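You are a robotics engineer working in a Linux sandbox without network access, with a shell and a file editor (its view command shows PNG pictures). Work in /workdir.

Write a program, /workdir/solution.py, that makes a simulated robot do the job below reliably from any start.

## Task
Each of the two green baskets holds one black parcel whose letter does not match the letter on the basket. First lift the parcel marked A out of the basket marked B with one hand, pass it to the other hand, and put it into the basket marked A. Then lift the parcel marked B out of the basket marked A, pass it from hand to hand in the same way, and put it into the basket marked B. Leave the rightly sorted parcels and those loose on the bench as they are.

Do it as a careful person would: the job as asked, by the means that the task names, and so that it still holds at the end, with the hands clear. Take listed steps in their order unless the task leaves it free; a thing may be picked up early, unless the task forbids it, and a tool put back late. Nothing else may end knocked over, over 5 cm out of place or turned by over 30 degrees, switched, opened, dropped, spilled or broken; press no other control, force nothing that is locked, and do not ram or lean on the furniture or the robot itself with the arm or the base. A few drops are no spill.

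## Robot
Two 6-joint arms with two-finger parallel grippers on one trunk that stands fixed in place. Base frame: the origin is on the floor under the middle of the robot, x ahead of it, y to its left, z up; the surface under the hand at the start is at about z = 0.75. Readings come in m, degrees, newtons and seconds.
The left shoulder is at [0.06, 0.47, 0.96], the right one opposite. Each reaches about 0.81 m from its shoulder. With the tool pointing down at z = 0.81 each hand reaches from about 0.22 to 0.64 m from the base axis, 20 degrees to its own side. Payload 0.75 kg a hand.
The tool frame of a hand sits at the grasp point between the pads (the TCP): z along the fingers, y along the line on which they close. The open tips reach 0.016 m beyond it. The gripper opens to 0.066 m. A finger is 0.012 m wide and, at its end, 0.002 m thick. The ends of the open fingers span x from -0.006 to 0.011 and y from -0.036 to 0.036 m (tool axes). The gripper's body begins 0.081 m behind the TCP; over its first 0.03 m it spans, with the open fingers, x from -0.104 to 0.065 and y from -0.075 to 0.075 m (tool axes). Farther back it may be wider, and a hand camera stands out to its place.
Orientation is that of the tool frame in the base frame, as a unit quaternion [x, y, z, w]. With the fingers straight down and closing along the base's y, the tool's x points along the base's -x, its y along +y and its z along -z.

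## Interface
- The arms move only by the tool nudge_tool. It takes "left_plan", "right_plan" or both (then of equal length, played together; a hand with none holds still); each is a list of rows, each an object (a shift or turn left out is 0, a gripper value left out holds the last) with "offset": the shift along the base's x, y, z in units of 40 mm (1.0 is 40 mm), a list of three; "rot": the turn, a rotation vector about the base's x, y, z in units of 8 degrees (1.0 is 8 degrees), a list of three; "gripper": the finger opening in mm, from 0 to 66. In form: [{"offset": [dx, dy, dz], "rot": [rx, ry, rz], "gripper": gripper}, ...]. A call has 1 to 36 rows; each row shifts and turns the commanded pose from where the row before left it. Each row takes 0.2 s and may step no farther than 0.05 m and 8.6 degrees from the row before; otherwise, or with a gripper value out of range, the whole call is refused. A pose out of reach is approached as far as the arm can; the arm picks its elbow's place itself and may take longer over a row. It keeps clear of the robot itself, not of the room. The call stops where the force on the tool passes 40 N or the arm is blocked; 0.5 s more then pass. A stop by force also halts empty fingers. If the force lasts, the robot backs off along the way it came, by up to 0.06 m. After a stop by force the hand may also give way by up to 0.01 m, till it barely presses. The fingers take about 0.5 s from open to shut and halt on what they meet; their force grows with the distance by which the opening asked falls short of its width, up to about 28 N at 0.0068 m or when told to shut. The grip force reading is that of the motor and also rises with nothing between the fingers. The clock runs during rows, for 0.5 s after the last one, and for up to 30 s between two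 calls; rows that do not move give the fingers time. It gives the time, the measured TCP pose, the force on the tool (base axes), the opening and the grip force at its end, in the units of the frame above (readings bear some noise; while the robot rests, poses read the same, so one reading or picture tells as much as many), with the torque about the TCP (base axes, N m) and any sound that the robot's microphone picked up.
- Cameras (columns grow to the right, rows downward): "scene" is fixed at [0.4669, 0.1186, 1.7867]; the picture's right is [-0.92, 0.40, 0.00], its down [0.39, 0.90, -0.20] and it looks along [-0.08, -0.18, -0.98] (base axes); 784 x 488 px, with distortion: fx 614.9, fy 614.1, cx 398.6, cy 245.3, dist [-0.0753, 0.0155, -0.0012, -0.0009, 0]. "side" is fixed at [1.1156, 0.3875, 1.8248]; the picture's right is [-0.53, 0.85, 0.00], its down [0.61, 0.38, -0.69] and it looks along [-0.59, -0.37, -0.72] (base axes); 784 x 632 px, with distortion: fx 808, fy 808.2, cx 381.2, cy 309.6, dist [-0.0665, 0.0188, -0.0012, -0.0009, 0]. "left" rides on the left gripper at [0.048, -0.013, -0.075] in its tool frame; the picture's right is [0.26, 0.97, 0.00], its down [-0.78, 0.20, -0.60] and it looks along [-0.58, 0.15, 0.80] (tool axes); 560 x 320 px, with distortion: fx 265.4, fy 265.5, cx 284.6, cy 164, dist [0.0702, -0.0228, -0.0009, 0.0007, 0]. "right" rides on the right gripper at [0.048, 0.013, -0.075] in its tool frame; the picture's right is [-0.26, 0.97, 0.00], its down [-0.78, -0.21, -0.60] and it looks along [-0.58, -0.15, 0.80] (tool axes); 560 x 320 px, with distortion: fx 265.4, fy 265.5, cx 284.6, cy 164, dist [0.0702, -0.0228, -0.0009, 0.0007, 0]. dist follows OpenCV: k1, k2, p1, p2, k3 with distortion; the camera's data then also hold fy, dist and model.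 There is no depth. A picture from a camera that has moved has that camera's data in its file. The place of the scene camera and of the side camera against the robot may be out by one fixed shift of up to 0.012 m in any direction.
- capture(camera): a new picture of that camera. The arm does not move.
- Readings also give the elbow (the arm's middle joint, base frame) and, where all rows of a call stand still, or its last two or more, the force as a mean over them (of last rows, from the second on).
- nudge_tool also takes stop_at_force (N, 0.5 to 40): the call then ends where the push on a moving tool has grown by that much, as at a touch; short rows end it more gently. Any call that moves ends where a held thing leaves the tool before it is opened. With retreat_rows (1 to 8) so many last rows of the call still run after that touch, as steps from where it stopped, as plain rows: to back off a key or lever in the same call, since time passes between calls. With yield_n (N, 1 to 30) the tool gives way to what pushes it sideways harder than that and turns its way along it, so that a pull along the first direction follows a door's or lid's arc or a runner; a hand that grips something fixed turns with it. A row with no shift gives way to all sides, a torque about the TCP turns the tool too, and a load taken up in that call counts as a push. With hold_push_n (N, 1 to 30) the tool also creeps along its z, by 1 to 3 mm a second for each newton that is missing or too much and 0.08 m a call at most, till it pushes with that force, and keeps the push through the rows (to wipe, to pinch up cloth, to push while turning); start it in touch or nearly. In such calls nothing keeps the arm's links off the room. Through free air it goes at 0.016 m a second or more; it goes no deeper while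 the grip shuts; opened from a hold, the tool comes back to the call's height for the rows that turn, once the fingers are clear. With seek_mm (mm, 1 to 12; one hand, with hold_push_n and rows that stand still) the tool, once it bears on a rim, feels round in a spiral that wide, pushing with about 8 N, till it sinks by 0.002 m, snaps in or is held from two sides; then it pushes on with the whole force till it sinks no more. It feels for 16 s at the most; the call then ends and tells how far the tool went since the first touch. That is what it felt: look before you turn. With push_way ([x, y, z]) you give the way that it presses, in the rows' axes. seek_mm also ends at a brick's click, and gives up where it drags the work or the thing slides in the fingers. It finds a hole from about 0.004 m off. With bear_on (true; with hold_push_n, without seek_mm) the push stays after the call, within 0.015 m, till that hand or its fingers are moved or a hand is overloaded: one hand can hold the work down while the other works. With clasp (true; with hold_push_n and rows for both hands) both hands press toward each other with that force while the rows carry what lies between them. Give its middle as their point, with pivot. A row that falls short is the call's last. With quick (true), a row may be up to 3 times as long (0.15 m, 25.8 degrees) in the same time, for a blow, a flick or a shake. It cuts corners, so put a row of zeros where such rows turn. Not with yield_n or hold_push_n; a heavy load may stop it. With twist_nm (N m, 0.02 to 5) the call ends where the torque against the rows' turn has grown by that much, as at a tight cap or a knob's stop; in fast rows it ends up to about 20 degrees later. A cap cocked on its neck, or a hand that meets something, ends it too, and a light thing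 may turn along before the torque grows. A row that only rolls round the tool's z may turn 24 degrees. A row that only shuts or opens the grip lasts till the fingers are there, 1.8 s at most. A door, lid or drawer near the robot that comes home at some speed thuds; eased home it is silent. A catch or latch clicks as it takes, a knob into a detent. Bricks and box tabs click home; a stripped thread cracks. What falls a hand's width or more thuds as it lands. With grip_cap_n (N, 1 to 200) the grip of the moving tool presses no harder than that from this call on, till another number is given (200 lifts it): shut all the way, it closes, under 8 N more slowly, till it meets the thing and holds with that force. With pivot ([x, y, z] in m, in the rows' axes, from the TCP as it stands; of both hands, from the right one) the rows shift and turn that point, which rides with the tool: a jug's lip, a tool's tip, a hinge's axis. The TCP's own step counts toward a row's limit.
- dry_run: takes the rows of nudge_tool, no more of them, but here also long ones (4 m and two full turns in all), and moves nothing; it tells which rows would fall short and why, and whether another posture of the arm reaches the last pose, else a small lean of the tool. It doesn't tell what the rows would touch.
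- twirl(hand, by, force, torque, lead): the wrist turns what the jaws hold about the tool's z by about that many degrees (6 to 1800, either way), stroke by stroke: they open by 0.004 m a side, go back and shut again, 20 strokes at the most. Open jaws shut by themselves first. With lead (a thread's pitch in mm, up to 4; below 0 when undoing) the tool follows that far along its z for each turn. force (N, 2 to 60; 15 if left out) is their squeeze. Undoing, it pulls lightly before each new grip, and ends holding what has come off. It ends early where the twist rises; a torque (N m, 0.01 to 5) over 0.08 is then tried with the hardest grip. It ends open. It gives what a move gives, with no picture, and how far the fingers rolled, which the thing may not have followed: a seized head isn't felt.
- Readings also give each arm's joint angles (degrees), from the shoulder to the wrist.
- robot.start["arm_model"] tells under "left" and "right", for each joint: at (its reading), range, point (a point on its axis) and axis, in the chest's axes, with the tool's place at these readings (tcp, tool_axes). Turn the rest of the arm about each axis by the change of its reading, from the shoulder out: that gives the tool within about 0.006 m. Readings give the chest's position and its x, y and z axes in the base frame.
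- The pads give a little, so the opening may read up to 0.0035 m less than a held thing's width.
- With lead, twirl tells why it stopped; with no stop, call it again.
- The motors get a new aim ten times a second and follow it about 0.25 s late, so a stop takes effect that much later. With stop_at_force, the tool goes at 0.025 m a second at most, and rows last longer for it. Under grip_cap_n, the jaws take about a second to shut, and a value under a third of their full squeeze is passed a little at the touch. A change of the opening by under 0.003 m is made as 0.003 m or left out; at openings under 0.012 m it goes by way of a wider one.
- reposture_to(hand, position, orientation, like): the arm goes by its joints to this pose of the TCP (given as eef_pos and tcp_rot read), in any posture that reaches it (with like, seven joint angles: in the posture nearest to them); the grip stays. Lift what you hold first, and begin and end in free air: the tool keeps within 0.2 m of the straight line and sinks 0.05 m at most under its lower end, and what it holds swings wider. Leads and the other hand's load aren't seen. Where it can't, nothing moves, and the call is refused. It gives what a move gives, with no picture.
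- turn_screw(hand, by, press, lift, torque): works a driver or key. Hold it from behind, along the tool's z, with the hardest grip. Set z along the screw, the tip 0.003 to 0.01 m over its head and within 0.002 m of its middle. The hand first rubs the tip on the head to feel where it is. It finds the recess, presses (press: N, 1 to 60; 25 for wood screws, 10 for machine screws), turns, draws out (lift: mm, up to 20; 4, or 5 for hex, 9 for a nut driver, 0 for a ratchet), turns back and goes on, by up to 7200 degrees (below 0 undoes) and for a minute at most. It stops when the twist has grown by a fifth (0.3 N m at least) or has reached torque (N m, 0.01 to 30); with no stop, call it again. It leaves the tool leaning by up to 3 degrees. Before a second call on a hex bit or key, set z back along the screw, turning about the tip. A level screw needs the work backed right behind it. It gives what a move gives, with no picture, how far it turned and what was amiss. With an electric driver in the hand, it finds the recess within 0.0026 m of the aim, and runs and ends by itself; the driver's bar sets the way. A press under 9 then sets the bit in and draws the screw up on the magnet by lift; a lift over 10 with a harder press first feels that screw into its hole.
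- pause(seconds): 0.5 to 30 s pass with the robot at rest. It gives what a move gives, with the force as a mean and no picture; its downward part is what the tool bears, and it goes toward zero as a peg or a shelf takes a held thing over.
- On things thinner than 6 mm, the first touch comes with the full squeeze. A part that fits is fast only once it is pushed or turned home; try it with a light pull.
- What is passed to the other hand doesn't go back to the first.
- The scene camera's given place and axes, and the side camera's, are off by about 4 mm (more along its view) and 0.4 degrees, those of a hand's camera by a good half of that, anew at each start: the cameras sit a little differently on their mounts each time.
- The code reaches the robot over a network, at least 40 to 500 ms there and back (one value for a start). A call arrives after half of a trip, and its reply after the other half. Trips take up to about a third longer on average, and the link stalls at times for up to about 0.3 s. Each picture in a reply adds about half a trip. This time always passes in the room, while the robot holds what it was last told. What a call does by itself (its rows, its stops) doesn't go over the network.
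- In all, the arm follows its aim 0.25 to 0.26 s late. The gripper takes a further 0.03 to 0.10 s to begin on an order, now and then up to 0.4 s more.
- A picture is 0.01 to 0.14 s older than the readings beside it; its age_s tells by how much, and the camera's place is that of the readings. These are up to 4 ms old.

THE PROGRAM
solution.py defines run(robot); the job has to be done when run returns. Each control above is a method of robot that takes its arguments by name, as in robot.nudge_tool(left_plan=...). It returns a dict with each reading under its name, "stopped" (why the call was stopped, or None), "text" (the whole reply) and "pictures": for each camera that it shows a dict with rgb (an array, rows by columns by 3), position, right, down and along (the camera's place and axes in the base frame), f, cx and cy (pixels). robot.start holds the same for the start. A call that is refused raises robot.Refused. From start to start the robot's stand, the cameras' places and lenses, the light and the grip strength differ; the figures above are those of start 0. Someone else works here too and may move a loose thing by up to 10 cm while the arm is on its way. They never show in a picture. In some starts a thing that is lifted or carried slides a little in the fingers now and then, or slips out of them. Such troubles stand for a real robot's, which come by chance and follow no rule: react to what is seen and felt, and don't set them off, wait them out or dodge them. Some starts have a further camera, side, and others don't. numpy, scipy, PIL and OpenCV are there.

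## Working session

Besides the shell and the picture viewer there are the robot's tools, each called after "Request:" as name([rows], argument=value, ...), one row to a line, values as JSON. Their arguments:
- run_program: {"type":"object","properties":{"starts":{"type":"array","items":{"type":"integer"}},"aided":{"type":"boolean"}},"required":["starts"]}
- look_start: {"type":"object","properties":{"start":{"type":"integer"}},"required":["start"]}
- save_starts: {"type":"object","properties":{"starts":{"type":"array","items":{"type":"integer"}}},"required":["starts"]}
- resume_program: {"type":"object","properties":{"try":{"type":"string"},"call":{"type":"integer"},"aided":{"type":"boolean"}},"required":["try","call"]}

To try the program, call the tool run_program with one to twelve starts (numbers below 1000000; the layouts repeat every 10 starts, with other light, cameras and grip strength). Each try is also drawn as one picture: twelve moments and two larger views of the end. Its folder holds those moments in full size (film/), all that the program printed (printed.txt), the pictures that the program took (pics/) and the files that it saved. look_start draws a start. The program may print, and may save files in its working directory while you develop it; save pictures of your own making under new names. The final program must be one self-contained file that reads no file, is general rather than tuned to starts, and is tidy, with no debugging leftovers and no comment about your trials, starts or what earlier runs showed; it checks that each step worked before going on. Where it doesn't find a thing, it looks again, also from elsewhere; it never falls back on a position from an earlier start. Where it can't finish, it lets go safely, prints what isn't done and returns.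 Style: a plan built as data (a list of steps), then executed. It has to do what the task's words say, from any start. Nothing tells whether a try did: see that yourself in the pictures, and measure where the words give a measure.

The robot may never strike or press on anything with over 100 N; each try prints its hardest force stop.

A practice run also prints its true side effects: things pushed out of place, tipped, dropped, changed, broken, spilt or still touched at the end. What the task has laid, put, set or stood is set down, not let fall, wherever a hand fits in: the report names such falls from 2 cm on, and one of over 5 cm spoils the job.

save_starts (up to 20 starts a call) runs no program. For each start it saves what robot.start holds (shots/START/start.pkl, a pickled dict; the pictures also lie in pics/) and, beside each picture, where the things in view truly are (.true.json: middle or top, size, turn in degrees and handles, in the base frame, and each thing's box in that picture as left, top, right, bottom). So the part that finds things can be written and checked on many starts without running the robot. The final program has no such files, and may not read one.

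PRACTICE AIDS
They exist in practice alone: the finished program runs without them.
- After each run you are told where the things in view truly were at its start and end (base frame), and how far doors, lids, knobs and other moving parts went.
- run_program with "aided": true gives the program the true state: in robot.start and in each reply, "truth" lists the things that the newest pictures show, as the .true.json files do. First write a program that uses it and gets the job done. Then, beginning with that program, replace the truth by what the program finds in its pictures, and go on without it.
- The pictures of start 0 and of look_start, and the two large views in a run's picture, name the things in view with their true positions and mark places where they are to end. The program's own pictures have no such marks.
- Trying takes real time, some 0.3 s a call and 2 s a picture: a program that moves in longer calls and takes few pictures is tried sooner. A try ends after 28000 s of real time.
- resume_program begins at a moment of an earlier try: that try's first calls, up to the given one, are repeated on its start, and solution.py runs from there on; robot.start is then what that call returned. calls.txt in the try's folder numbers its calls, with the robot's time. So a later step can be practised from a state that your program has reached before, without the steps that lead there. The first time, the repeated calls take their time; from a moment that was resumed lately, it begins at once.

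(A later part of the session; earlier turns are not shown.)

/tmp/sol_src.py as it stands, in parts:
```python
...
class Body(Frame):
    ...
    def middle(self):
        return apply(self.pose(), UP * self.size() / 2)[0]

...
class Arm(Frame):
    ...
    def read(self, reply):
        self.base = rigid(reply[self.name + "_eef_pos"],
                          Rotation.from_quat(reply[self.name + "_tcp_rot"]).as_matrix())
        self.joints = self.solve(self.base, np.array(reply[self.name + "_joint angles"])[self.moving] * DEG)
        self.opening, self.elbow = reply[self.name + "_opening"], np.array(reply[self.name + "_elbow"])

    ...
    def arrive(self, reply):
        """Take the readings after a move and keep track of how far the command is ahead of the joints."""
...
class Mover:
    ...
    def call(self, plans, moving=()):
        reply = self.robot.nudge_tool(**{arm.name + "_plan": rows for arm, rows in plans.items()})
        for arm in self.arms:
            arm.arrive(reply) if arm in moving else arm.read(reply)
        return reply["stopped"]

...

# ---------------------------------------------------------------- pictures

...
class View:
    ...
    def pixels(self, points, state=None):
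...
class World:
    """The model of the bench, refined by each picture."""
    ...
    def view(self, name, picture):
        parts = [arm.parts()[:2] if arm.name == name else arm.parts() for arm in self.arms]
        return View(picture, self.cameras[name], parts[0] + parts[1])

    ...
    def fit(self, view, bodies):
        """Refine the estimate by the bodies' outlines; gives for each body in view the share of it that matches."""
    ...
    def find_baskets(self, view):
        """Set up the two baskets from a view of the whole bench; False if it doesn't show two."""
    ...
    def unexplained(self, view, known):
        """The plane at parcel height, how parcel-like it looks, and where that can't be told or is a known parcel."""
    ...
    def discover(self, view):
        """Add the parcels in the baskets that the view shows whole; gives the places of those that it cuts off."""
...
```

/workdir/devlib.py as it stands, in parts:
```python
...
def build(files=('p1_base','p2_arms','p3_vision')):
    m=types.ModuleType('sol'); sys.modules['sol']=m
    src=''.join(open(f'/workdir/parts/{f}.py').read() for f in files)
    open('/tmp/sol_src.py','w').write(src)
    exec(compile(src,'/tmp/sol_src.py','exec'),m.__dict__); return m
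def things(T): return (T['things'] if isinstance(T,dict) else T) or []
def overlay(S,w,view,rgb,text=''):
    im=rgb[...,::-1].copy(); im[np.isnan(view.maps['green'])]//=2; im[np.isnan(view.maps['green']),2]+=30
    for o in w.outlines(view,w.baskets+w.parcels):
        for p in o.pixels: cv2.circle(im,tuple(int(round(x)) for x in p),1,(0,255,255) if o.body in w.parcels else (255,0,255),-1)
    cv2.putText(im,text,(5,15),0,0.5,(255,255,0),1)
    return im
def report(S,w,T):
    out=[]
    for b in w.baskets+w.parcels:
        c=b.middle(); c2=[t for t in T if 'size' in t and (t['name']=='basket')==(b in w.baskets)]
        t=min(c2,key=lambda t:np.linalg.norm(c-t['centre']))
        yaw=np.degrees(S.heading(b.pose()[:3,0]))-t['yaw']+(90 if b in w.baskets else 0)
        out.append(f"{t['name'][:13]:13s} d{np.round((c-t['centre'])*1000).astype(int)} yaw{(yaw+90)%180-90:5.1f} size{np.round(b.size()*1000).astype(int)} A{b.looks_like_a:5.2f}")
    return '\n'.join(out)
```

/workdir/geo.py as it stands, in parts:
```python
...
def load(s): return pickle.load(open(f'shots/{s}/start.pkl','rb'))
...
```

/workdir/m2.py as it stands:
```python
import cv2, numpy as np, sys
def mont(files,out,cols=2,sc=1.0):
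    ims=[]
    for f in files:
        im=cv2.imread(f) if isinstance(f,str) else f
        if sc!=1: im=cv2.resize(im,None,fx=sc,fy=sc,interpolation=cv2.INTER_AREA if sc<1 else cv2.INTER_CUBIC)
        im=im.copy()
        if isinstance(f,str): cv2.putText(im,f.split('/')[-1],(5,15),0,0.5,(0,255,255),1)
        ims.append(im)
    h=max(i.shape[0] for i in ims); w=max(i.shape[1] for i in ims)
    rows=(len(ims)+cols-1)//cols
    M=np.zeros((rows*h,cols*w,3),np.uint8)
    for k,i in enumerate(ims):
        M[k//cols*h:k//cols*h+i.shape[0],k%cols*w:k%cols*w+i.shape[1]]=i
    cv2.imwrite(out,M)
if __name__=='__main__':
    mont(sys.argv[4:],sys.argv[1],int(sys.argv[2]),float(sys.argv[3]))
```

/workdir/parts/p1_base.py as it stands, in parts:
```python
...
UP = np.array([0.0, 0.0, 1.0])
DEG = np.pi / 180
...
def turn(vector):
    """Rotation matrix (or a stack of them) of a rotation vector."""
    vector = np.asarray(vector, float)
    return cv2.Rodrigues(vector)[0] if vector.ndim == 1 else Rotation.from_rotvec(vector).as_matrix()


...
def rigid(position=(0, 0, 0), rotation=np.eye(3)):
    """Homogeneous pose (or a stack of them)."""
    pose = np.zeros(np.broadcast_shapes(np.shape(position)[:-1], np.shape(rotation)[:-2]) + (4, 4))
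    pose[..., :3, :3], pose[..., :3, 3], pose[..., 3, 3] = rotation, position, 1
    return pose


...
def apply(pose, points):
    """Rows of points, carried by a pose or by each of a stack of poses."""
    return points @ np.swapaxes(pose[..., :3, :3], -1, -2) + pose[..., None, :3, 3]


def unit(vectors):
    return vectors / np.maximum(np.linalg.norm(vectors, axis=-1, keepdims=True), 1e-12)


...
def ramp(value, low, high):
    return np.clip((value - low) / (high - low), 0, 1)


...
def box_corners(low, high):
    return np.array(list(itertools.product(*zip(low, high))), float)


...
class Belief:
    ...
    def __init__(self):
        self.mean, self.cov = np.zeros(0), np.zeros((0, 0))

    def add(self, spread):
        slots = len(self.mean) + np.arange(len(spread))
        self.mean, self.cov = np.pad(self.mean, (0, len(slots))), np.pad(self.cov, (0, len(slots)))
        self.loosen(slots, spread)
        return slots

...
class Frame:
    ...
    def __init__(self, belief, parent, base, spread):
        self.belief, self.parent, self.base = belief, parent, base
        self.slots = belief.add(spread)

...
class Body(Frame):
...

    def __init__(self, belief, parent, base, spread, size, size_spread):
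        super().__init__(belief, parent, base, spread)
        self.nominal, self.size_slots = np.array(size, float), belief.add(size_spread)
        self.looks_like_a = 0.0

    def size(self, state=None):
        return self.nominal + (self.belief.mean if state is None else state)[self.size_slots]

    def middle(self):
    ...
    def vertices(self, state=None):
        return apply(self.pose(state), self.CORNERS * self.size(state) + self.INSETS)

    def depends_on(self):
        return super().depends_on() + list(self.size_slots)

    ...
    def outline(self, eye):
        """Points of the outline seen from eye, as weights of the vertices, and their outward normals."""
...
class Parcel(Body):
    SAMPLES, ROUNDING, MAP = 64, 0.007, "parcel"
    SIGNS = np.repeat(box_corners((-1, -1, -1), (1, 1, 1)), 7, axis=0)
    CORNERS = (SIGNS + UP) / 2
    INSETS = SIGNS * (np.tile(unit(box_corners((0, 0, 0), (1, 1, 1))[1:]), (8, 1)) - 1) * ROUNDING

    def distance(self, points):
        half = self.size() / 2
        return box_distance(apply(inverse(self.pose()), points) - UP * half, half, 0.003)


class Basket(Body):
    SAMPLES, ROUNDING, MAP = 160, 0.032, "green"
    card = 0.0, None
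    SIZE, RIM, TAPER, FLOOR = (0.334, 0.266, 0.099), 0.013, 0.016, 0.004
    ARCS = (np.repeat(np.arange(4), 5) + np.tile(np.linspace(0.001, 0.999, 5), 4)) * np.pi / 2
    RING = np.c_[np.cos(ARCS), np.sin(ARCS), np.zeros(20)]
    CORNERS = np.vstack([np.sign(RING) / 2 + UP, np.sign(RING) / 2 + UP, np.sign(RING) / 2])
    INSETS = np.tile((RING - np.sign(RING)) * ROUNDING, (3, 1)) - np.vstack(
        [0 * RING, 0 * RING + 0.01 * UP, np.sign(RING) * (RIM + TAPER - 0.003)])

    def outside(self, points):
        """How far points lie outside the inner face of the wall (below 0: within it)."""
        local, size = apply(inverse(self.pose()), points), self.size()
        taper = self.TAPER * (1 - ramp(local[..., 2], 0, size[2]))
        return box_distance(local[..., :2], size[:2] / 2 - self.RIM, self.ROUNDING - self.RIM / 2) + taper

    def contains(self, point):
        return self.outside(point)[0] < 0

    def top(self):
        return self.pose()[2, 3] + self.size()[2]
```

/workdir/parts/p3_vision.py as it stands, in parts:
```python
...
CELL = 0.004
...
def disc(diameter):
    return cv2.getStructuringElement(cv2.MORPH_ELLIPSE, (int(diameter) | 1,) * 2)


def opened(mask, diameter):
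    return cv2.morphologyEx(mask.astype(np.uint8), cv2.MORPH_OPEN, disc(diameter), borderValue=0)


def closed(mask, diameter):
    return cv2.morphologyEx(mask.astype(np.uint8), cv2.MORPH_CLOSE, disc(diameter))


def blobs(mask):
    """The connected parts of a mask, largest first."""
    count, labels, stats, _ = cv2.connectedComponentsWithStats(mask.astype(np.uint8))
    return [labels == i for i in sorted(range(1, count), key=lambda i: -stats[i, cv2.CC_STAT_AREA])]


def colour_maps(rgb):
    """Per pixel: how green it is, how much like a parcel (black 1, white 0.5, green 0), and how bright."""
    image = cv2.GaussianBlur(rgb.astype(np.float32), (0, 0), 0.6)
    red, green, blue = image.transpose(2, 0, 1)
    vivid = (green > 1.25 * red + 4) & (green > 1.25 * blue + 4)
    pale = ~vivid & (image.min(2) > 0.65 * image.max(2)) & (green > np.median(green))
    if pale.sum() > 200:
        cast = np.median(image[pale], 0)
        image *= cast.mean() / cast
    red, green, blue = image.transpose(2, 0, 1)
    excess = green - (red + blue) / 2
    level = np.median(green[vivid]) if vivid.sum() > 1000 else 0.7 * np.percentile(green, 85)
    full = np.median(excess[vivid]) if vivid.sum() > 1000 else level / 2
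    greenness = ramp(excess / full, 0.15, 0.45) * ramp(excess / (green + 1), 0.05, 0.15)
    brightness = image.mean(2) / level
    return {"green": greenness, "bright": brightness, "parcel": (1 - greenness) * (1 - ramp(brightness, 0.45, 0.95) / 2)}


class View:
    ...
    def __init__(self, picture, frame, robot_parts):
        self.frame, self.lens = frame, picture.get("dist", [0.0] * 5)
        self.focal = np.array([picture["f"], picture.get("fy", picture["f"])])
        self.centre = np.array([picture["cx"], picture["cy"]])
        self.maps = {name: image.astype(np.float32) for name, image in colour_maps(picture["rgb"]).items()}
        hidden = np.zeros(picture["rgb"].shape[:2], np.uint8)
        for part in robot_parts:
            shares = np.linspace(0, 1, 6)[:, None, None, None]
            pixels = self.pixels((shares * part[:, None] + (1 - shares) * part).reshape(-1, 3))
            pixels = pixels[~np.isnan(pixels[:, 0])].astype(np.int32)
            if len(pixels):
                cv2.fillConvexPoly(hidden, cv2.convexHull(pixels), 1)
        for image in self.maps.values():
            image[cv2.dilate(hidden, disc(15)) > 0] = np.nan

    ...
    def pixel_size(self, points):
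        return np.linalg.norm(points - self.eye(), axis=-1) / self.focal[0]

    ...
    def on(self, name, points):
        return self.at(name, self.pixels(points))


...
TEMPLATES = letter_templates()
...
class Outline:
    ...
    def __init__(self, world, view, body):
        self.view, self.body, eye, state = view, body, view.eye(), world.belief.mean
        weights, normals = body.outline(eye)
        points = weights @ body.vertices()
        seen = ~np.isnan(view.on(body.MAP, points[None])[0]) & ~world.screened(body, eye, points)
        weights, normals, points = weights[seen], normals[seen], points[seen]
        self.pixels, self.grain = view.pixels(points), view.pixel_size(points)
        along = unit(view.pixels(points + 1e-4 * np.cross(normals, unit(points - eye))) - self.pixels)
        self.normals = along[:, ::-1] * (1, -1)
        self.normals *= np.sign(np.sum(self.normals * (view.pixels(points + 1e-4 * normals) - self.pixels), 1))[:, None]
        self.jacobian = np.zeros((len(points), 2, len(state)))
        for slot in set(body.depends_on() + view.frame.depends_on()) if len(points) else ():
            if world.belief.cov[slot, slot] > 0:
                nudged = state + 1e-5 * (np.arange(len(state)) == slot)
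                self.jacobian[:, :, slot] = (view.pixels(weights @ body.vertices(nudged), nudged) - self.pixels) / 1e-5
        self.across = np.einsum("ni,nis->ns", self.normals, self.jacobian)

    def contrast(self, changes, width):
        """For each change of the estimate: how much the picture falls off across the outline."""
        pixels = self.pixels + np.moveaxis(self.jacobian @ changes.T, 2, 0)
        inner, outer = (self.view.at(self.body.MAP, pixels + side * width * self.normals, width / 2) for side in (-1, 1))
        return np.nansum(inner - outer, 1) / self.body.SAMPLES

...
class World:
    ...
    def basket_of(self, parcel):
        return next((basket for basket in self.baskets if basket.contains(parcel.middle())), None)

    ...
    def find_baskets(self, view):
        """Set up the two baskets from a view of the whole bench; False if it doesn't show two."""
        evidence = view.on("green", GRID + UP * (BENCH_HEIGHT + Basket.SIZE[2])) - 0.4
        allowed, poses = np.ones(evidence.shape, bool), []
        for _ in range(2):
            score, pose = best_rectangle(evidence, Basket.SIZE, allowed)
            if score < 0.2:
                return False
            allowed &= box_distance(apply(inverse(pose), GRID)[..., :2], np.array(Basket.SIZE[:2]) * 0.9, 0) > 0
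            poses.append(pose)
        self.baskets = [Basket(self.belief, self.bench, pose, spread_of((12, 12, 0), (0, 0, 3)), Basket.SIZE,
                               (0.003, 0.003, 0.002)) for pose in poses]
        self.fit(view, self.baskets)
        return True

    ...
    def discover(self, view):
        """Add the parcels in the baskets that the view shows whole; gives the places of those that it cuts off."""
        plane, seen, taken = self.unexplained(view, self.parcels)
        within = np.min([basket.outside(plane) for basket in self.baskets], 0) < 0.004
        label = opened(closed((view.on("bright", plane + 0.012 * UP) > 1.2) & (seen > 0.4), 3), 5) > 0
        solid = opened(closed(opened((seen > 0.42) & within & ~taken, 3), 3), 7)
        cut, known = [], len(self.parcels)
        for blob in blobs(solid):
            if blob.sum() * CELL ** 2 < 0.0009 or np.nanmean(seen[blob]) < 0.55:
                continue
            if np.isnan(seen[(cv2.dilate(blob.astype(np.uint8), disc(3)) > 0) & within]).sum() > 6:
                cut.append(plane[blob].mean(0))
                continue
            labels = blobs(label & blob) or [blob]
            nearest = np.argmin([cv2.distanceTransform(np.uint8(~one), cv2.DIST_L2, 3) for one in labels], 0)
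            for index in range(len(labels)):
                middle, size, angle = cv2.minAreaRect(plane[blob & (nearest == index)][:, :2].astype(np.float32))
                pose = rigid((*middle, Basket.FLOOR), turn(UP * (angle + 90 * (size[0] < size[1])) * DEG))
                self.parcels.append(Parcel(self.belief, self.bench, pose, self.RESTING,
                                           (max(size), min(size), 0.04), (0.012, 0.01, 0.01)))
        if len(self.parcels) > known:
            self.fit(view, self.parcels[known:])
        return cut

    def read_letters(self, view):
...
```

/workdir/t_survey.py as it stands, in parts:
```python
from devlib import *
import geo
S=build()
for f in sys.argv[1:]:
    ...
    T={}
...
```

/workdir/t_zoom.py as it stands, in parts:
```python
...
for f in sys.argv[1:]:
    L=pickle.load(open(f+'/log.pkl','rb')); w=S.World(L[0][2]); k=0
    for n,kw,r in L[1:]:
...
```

View /workdir/view/a.png

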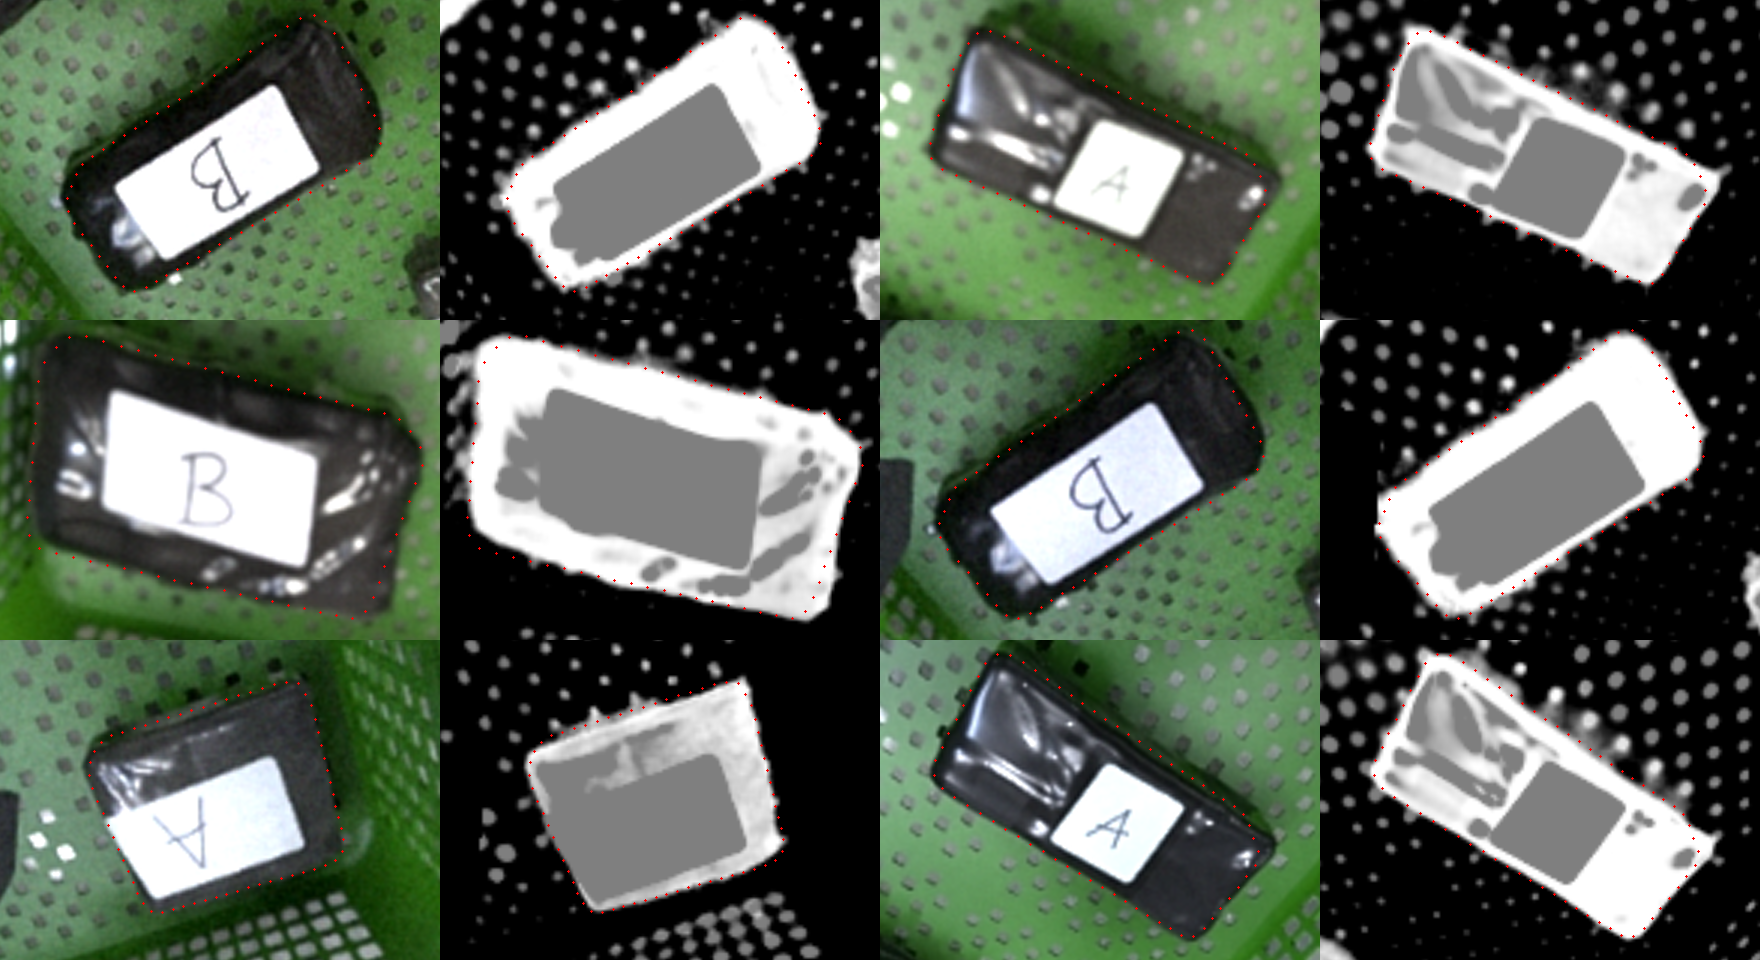

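```bash
cd /workdir && python - <<'E'
import re
p=open('parts/p1_base.py').read()
p=p.replace('''    def __init__(self, belief, parent, base, spread, size, size_spread):
        super().__init__(belief, parent, base, spread)
        self.nominal, self.size_slots = np.array(size, float), belief.add(size_spread)
        self.looks_like_a = 0.0

    def size(self, state=None):
        return self.nominal + (self.belief.mean if state is None else state)[self.size_slots]
''','''    def __init__(self, belief, parent, base, spread, size):
        super().__init__(belief, parent, base, spread)
        self.nominal, self.shape_slots = np.r_[size, self.ROUNDING], belief.add(self.SHAPE_SPREAD)
        self.looks_like_a = 0.0

    def shape(self, state=None):
        """Length, width, height and the radius of the corners."""
        return self.nominal + (self.belief.mean if state is None else state)[self.shape_slots]

    def size(self):
        return self.shape()[:3]
''')
p=p.replace('''        return apply(self.pose(state), self.CORNERS * self.size(state) + self.INSETS)
''','''        shape = self.shape(state)
        return apply(self.pose(state), self.CORNERS * shape[:3] + self.CURVES * shape[3] + self.INSETS)
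''').replace("list(self.size_slots)","list(self.shape_slots)")
p=p.replace('''    SAMPLES, ROUNDING, MAP = 64, 0.007, "parcel"
''','''    SAMPLES, ROUNDING, SHAPE_SPREAD, INSETS = 64, 0.008, (0.012, 0.01, 0.01, 0.003), 0
''').replace('''    INSETS = SIGNS * (np.tile(unit(box_corners((0, 0, 0), (1, 1, 1))[1:]), (8, 1)) - 1) * ROUNDING
''','''    CURVES = SIGNS * (np.tile(unit(box_corners((0, 0, 0), (1, 1, 1))[1:]), (8, 1)) - 1)
''')
p=p.replace('''    SAMPLES, ROUNDING, MAP = 160, 0.032, "green"
''','''    SAMPLES, ROUNDING, SHAPE_SPREAD = 160, 0.032, (0.003, 0.003, 0.002, 0.004)
''').replace('''    INSETS = np.tile((RING - np.sign(RING)) * ROUNDING, (3, 1)) - np.vstack(
        [0 * RING, 0 * RING + 0.01 * UP, np.sign(RING) * (RIM + TAPER - 0.003)])
''','''    CURVES = np.tile(RING - np.sign(RING), (3, 1))
    INSETS = -np.vstack([0 * RING, 0 * RING + 0.01 * UP, np.sign(RING) * (RIM + TAPER - 0.003)])
''')
open('parts/p1_base.py','w').write(p)
p=open('parts/p3_vision.py').read()
p=p.replace('''Basket.SIZE,
                               (0.003, 0.003, 0.002)) for pose in poses]''','''Basket.SIZE)
                        for pose in poses]''').replace('''self.RESTING,
                                           (max(size), min(size), 0.04), (0.012, 0.01, 0.01)))''','''self.RESTING, (max(size), min(size), 0.04)))''')
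p=p.replace("greenness = ramp(excess / full, 0.15, 0.45)","greenness = ramp(excess / full, 0.12, 0.7)")
p=p.replace('''    return {"green": greenness, "bright": brightness, "parcel": (1 - greenness) * (1 - ramp(brightness, 0.45, 0.95) / 2)}''','''    return {"green": greenness, "not green": 1 - greenness, "bright": brightness,
            "parcel": (1 - greenness) * (1 - ramp(brightness, 0.45, 0.95) / 2)}''')
p=p.replace('''        weights, normals = body.outline(eye)
''','''        in_basket = body.parent is world.bench and world.basket_of(body)
        self.map = "green" if body in world.baskets else "not green" if in_basket else "parcel"
        weights, normals = body.outline(eye)
''').replace("view.on(body.MAP","view.on(self.map").replace("self.body.MAP","self.map")
open('parts/p3_vision.py','w').write(p)
E
sed -i 's/size{np.round(b.size()\*1000)/size{np.round(b.shape()*1000)/' devlib.py
python t_survey.py runs/009_start{1,9,12,19} | grep -v ' err '
```

```text
basket        d[-6  0 -6] yaw -0.3 size[338 266  94  34] A-0.70
basket        d[-4 -5 -4] yaw -0.1 size[337 266  96  34] A 0.44
13 by 7 by 5  d[-7 -2 -3] yaw -0.2 size[125  65  47  10] A-0.02
11 by 7 by 5  d[-5 -2 -1] yaw -1.3 size[108  57  51  12] A 0.22
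11 by 5 by 4  d[-5 -3 -1] yaw  0.0 size[105  45  45  10] A-0.11
11 by 5 by 3  d[-5  0  3] yaw  0.1 size[108  40  44   6] A 0.67
8 by 6 by 3 c d[-6 -4 -1] yaw 88.4 size[60 74 30  9] A 0.18 
bench 0.7469408362515532
basket        d[-2 -6 -7] yaw -0.3 size[338 266  95  34] A 0.98
basket        d[-4 -3 -9] yaw -0.5 size[339 266  94  33] A-0.30
13 by 7 by 5  d[-6 -2 -6] yaw  0.9 size[132  72  46  12] A-0.18
11 by 5 by 4  d[-2 -4 -4] yaw  0.7 size[105  46  45  11] A-0.18
11 by 5 by 3  d[-4 -1  1] yaw -0.1 size[110  42  45   7] A 0.67
8 by 6 by 3 c d[-2 -5 -4] yaw -1.1 size[75 59 28  9] A 0.59 
bench 0.7444563507944894
basket        d[-4  0 -4] yaw -0.2 size[338 266  94  34] A-0.42
basket        d[-3 -5 -2] yaw  0.3 size[336 266  95  34] A 0.81
13 by 7 by 5  d[-5 -2 -2] yaw -0.1 size[128  66  44   9] A-0.27
11 by 7 by 5  d[-6 -5 -6] yaw -0.4 size[110  61  37  11] A 0.29
11 by 5 by 4  d[-4 -5  0] yaw  0.7 size[107  47  43  10] A-0.26
11 by 5 by 3  d[-4 -3  6] yaw  0.8 size[106  40  44   7] A 0.79
8 by 6 by 3 c d[-4 -5  2] yaw -1.5 size[77 61 30 10] A 0.56 
bench 0.7493799308667681
basket        d[ 4 -5 -6] yaw  0.3 size[339 268  94  34] A-0.65
basket        d[ 2 -9 -5] yaw  0.4 size[339 267  94  34] A 0.78
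13 by 7 by 5  d[ 4 -9 -4] yaw  0.6 size[126  66  46  11] A-0.10
11 by 7 by 5  d[ 2 -9 -4] yaw  1.3 size[108  58  46   9] A 0.18
11 by 5 by 3  d[ 5 -8  3] yaw  1.7 size[108  43  43   7] A 0.64
11 by 5 by 4  d[ 2 -8 -2] yaw  1.2 size[108  47  43  11] A-0.29
8 by 6 by 3 c d[ 1 -8 -2] yaw -1.9 size[76 61 28  9] A 0.58
8 by 6 by 3 c d[ 51 -45  16] yaw  1.8 size[48 26 63  8] A 0.52 
bench 0.7470252777406897
```

```bash
cd /workdir && cat >> devlib.py <<'E'
def crop(im,w=None,view=None):
    if im.shape[0]==320: return im
    c=view.pixels(np.mean([b.middle() for b in w.baskets],0)[None])[0]
    x=int(np.clip(c[0]-245,0,im.shape[1]-490)); y=int(np.clip(c[1]-165,0,im.shape[0]-330))
    return im[y:y+320,x:x+490]
def replay(S,f,each):
    L=pickle.load(open(f+'/log.pkl','rb')); w=S.World(L[0][2]); T={}
    for n,kw,r in L:
        for t in things(r.get('truth') or []): T.setdefault((t['name'],round(t['centre'][1],1)),t)
    for n,kw,r in L[1:]:
        if n=='nudge_tool':
            for a in w.arms:
                if a.name+'_plan' in kw: a.aim=(a.joints,a.slack); a.arrive(r)
                else: a.read(r)
        elif n=='capture':
            c=kw['camera']; each(w,c,w.view(c,r['pictures'][c]),r['pictures'][c]['rgb'])
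    return w,list(T.values())
E
cat > t_rim.py <<'E'
from devlib import *
S=build(); B=S.Basket; R=B.RING; UP=S.UP
def each(w,c,v,rgb):
    if not w.baskets: w.find_baskets(v); m={}
    else: m=w.fit(v,w.baskets+w.parcels)
    if c=='scene': w.discover(v)
    M.extend(m[b] for b in w.baskets if b in m)
for top_in,lip,spread in ((0,0.01,(.003,.003,.002,.004)),(0.004,0.006,(.003,.003,.0005,.004)),(0.006,0.012,(.003,.003,.0005,.004)),(0.003,0.015,(.003,.003,.0005,.004)),(0.008,0.008,(.003,.003,.0005,.004)),(0.0,0.02,(.003,.003,.0005,.004))):
    B.INSETS=-np.vstack([R*top_in,0*R+lip*UP,np.sign(R)*(B.RIM+B.TAPER-0.003)]); B.SHAPE_SPREAD=spread
    M=[];Z=[];SH=[];H=[]
    for s in (1,9,12,19):
        w,T=replay(S,f'runs/009_start{s}',each); Z.append(w.bench.pose()[2,3]); SH+=[b.shape() for b in w.baskets]
    print(top_in,lip,'match',np.round(np.mean(M),3),'bench',np.round(Z,4),np.round(np.mean(SH,0)*1000,1))
E
python t_rim.py
cat > t_disc.py <<'E'
from devlib import *
S=build(); ims=[]
def each(w,c,v,rgb):
    if not w.baskets: w.find_baskets(v)
    else: w.fit(v,w.baskets+w.parcels)
    n=len(w.parcels); plane,seen,taken=w.unexplained(v,w.parcels); cut=w.discover(v)
    if c=='scene' or len(w.parcels)>n or cut:
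        print(c,n,len(w.parcels),cut)
        ims.append(crop(overlay(S,w,v,rgb,c),w,v))
        g=cv2.cvtColor((np.nan_to_num(seen)*255).astype(np.uint8),8); g[np.isnan(seen)]=(0,0,120); g[taken,0]=255
        ims.append(cv2.resize(g[45:153,75:255],None,fx=3,fy=3,interpolation=0))
for f in sys.argv[1:]: replay(S,f,each)
mont(ims,'view/a.png',4,0.8)
E
python t_disc.py runs/009_start9 runs/009_start19
```

```text
0 0.01 match 0.796 bench [0.7469 0.7445 0.7487 0.7472] [337.7 266.4  94.9  33.8]
0.004 0.006 match 0.76 bench [0.7484 0.7474 0.7506 0.7482] [337.7 266.7  98.8  34.1]
0.006 0.012 match 0.78 bench [0.7524 0.7507 0.7537 0.7512] [337.8 266.9  98.8  34. ]
0.003 0.015 match 0.785 bench [0.7483 0.7458 0.7503 0.7471] [338.2 267.   98.7  33.6]
0.008 0.008 match 0.803 bench [0.7492 0.7483 0.7527 0.7498] [337.7 266.7  98.8  33.9]
0.0 0.02 match 0.739 bench [0.744  0.742  0.7465 0.744 ] [337.6 266.   98.7  33.5]
scene 0 4 [array([0.36436028, 0.0804157 , 0.78438616])]
left 4 4 [array([0.38385185, 0.04551111, 0.77851579])]
scene 0 6 []
```

View /workdir/view/a.png

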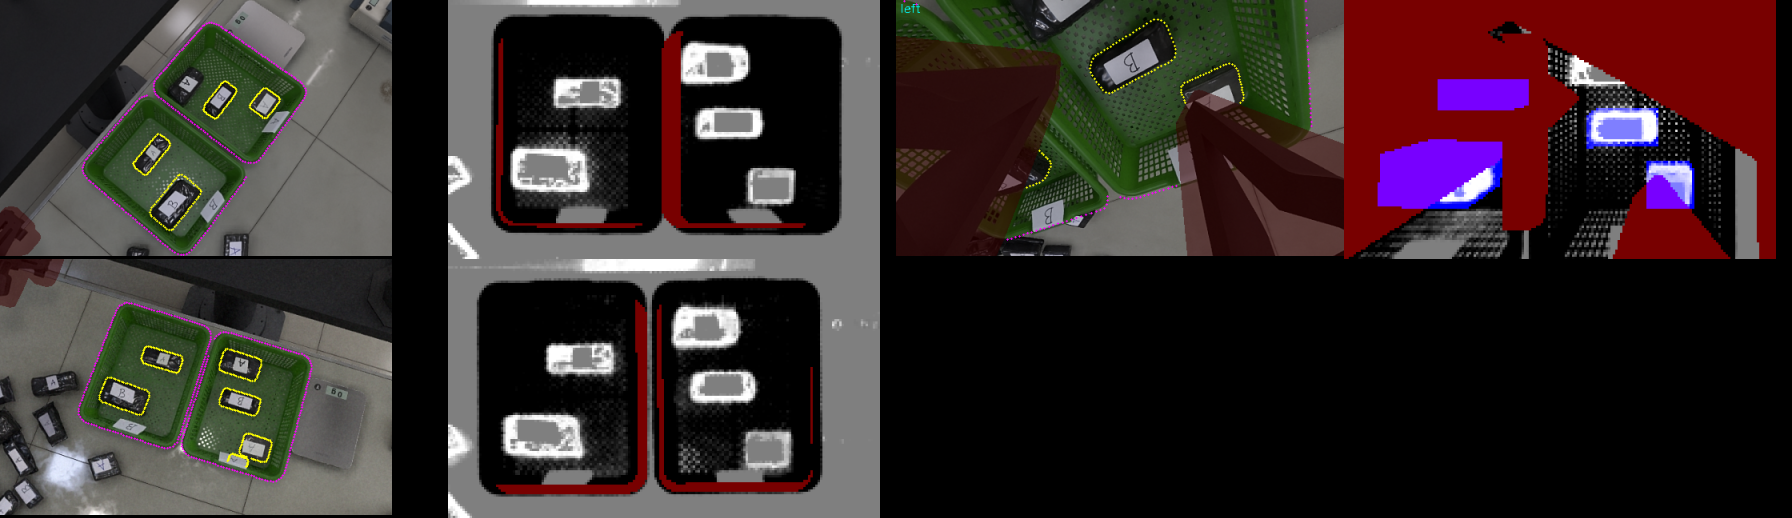

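```bash
cd /workdir && python - <<'E'
p=open('parts/p1_base.py').read()
p=p.replace("160, 0.032, (0.003, 0.003, 0.002, 0.004)","160, 0.034, (0.003, 0.003, 0.001, 0.002)").replace("(0.334, 0.266, 0.099)","(0.336, 0.266, 0.099)")
p=p.replace("-np.vstack([0 * RING, 0 * RING + 0.01 * UP,","-np.vstack([0.007 * RING, 0 * RING + 0.008 * UP,")
open('parts/p1_base.py','w').write(p)
p=open('parts/p3_vision.py').read()
old=p[p.index("        label = opened(closed((view.on"):p.index("        if len(self.parcels) > known:")]
new='''        bright = view.on("bright", plane + 0.012 * UP)
        label = opened(closed((bright > 1.1) & (seen > 0.4), 3), 5) > 0
        solid = opened(closed(opened((seen > 0.42) & within & ~taken, 3), 3), 7)
        cut, known = [], len(self.parcels)
        for blob in blobs(solid):
            labels = blobs(label & blob) or [blob]
            nearest = np.argmin([cv2.distanceTransform(np.uint8(~one), cv2.DIST_L2, 3) for one in labels], 0)
            for part in (blob & (nearest == index) for index in range(len(labels))):
                if part.sum() * CELL ** 2 < 0.0012 or np.mean((bright[part] < 1) & (seen[part] > 0.5)) < 0.25:
                    continue
                if np.isnan(seen[(cv2.dilate(part.astype(np.uint8), disc(3)) > 0) & within]).sum() > 6:
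                    cut.append(plane[part].mean(0))
                    continue
                middle, size, angle = cv2.minAreaRect(plane[part][:, :2].astype(np.float32))
                pose = rigid((*middle, Basket.FLOOR), turn(UP * (angle + 90 * (size[0] < size[1])) * DEG))
                self.parcels.append(Parcel(self.belief, self.bench, pose, self.RESTING, (max(size), min(size), 0.04)))
'''
p=p.replace(old,new)
open('parts/p3_vision.py','w').write(p)
E
cat > t_let.py <<'E'
from devlib import *
S=build(); ims=[]
ni=S.normalised_ink; last={}
def spy(ink,angle=0.0):
    v=ni(ink,angle); last['ink']=ink; last['v']=v; return v
S.normalised_ink=spy
rl=S.read_letter
def spy2(view,o,r,d):
    last.clear(); e,m=rl(view,o,r,d)
    if last:
        ink=last['ink']; ys,xs=np.nonzero(ink); M=np.array([[1,0,45-xs.mean()],[0,1,45-ys.mean()]])
        im=cv2.cvtColor(cv2.warpAffine((255*ink/ink.max()).astype(np.uint8),M,(90,115)),8)
        a,b=((S.TEMPLATES[l]@last['v']).max() for l in 'AB')
        cv2.putText(im,f'{a:.2f} {b:.2f}',(0,98),0,0.45,(0,255,255),1); cv2.putText(im,f'{e:.2f} {view.pixel_size(o)*1000:.1f}',(0,112),0,0.45,(0,255,0) if e>0 else (255,150,0),1)
        ims.append(im)
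    return e,m
S.read_letter=spy2
def each(w,c,v,rgb):
    if not w.baskets: w.find_baskets(v)
    else: w.fit(v,w.baskets+w.parcels)
    w.discover(v); w.read_letters(v)
for f in sys.argv[1:]: w,T=replay(S,f,each); print(len(w.parcels))
mont(ims,'view/a.png',16)
E
python t_let.py runs/009_start{1,9,12,19}
```

```text
5
4
5
5
```

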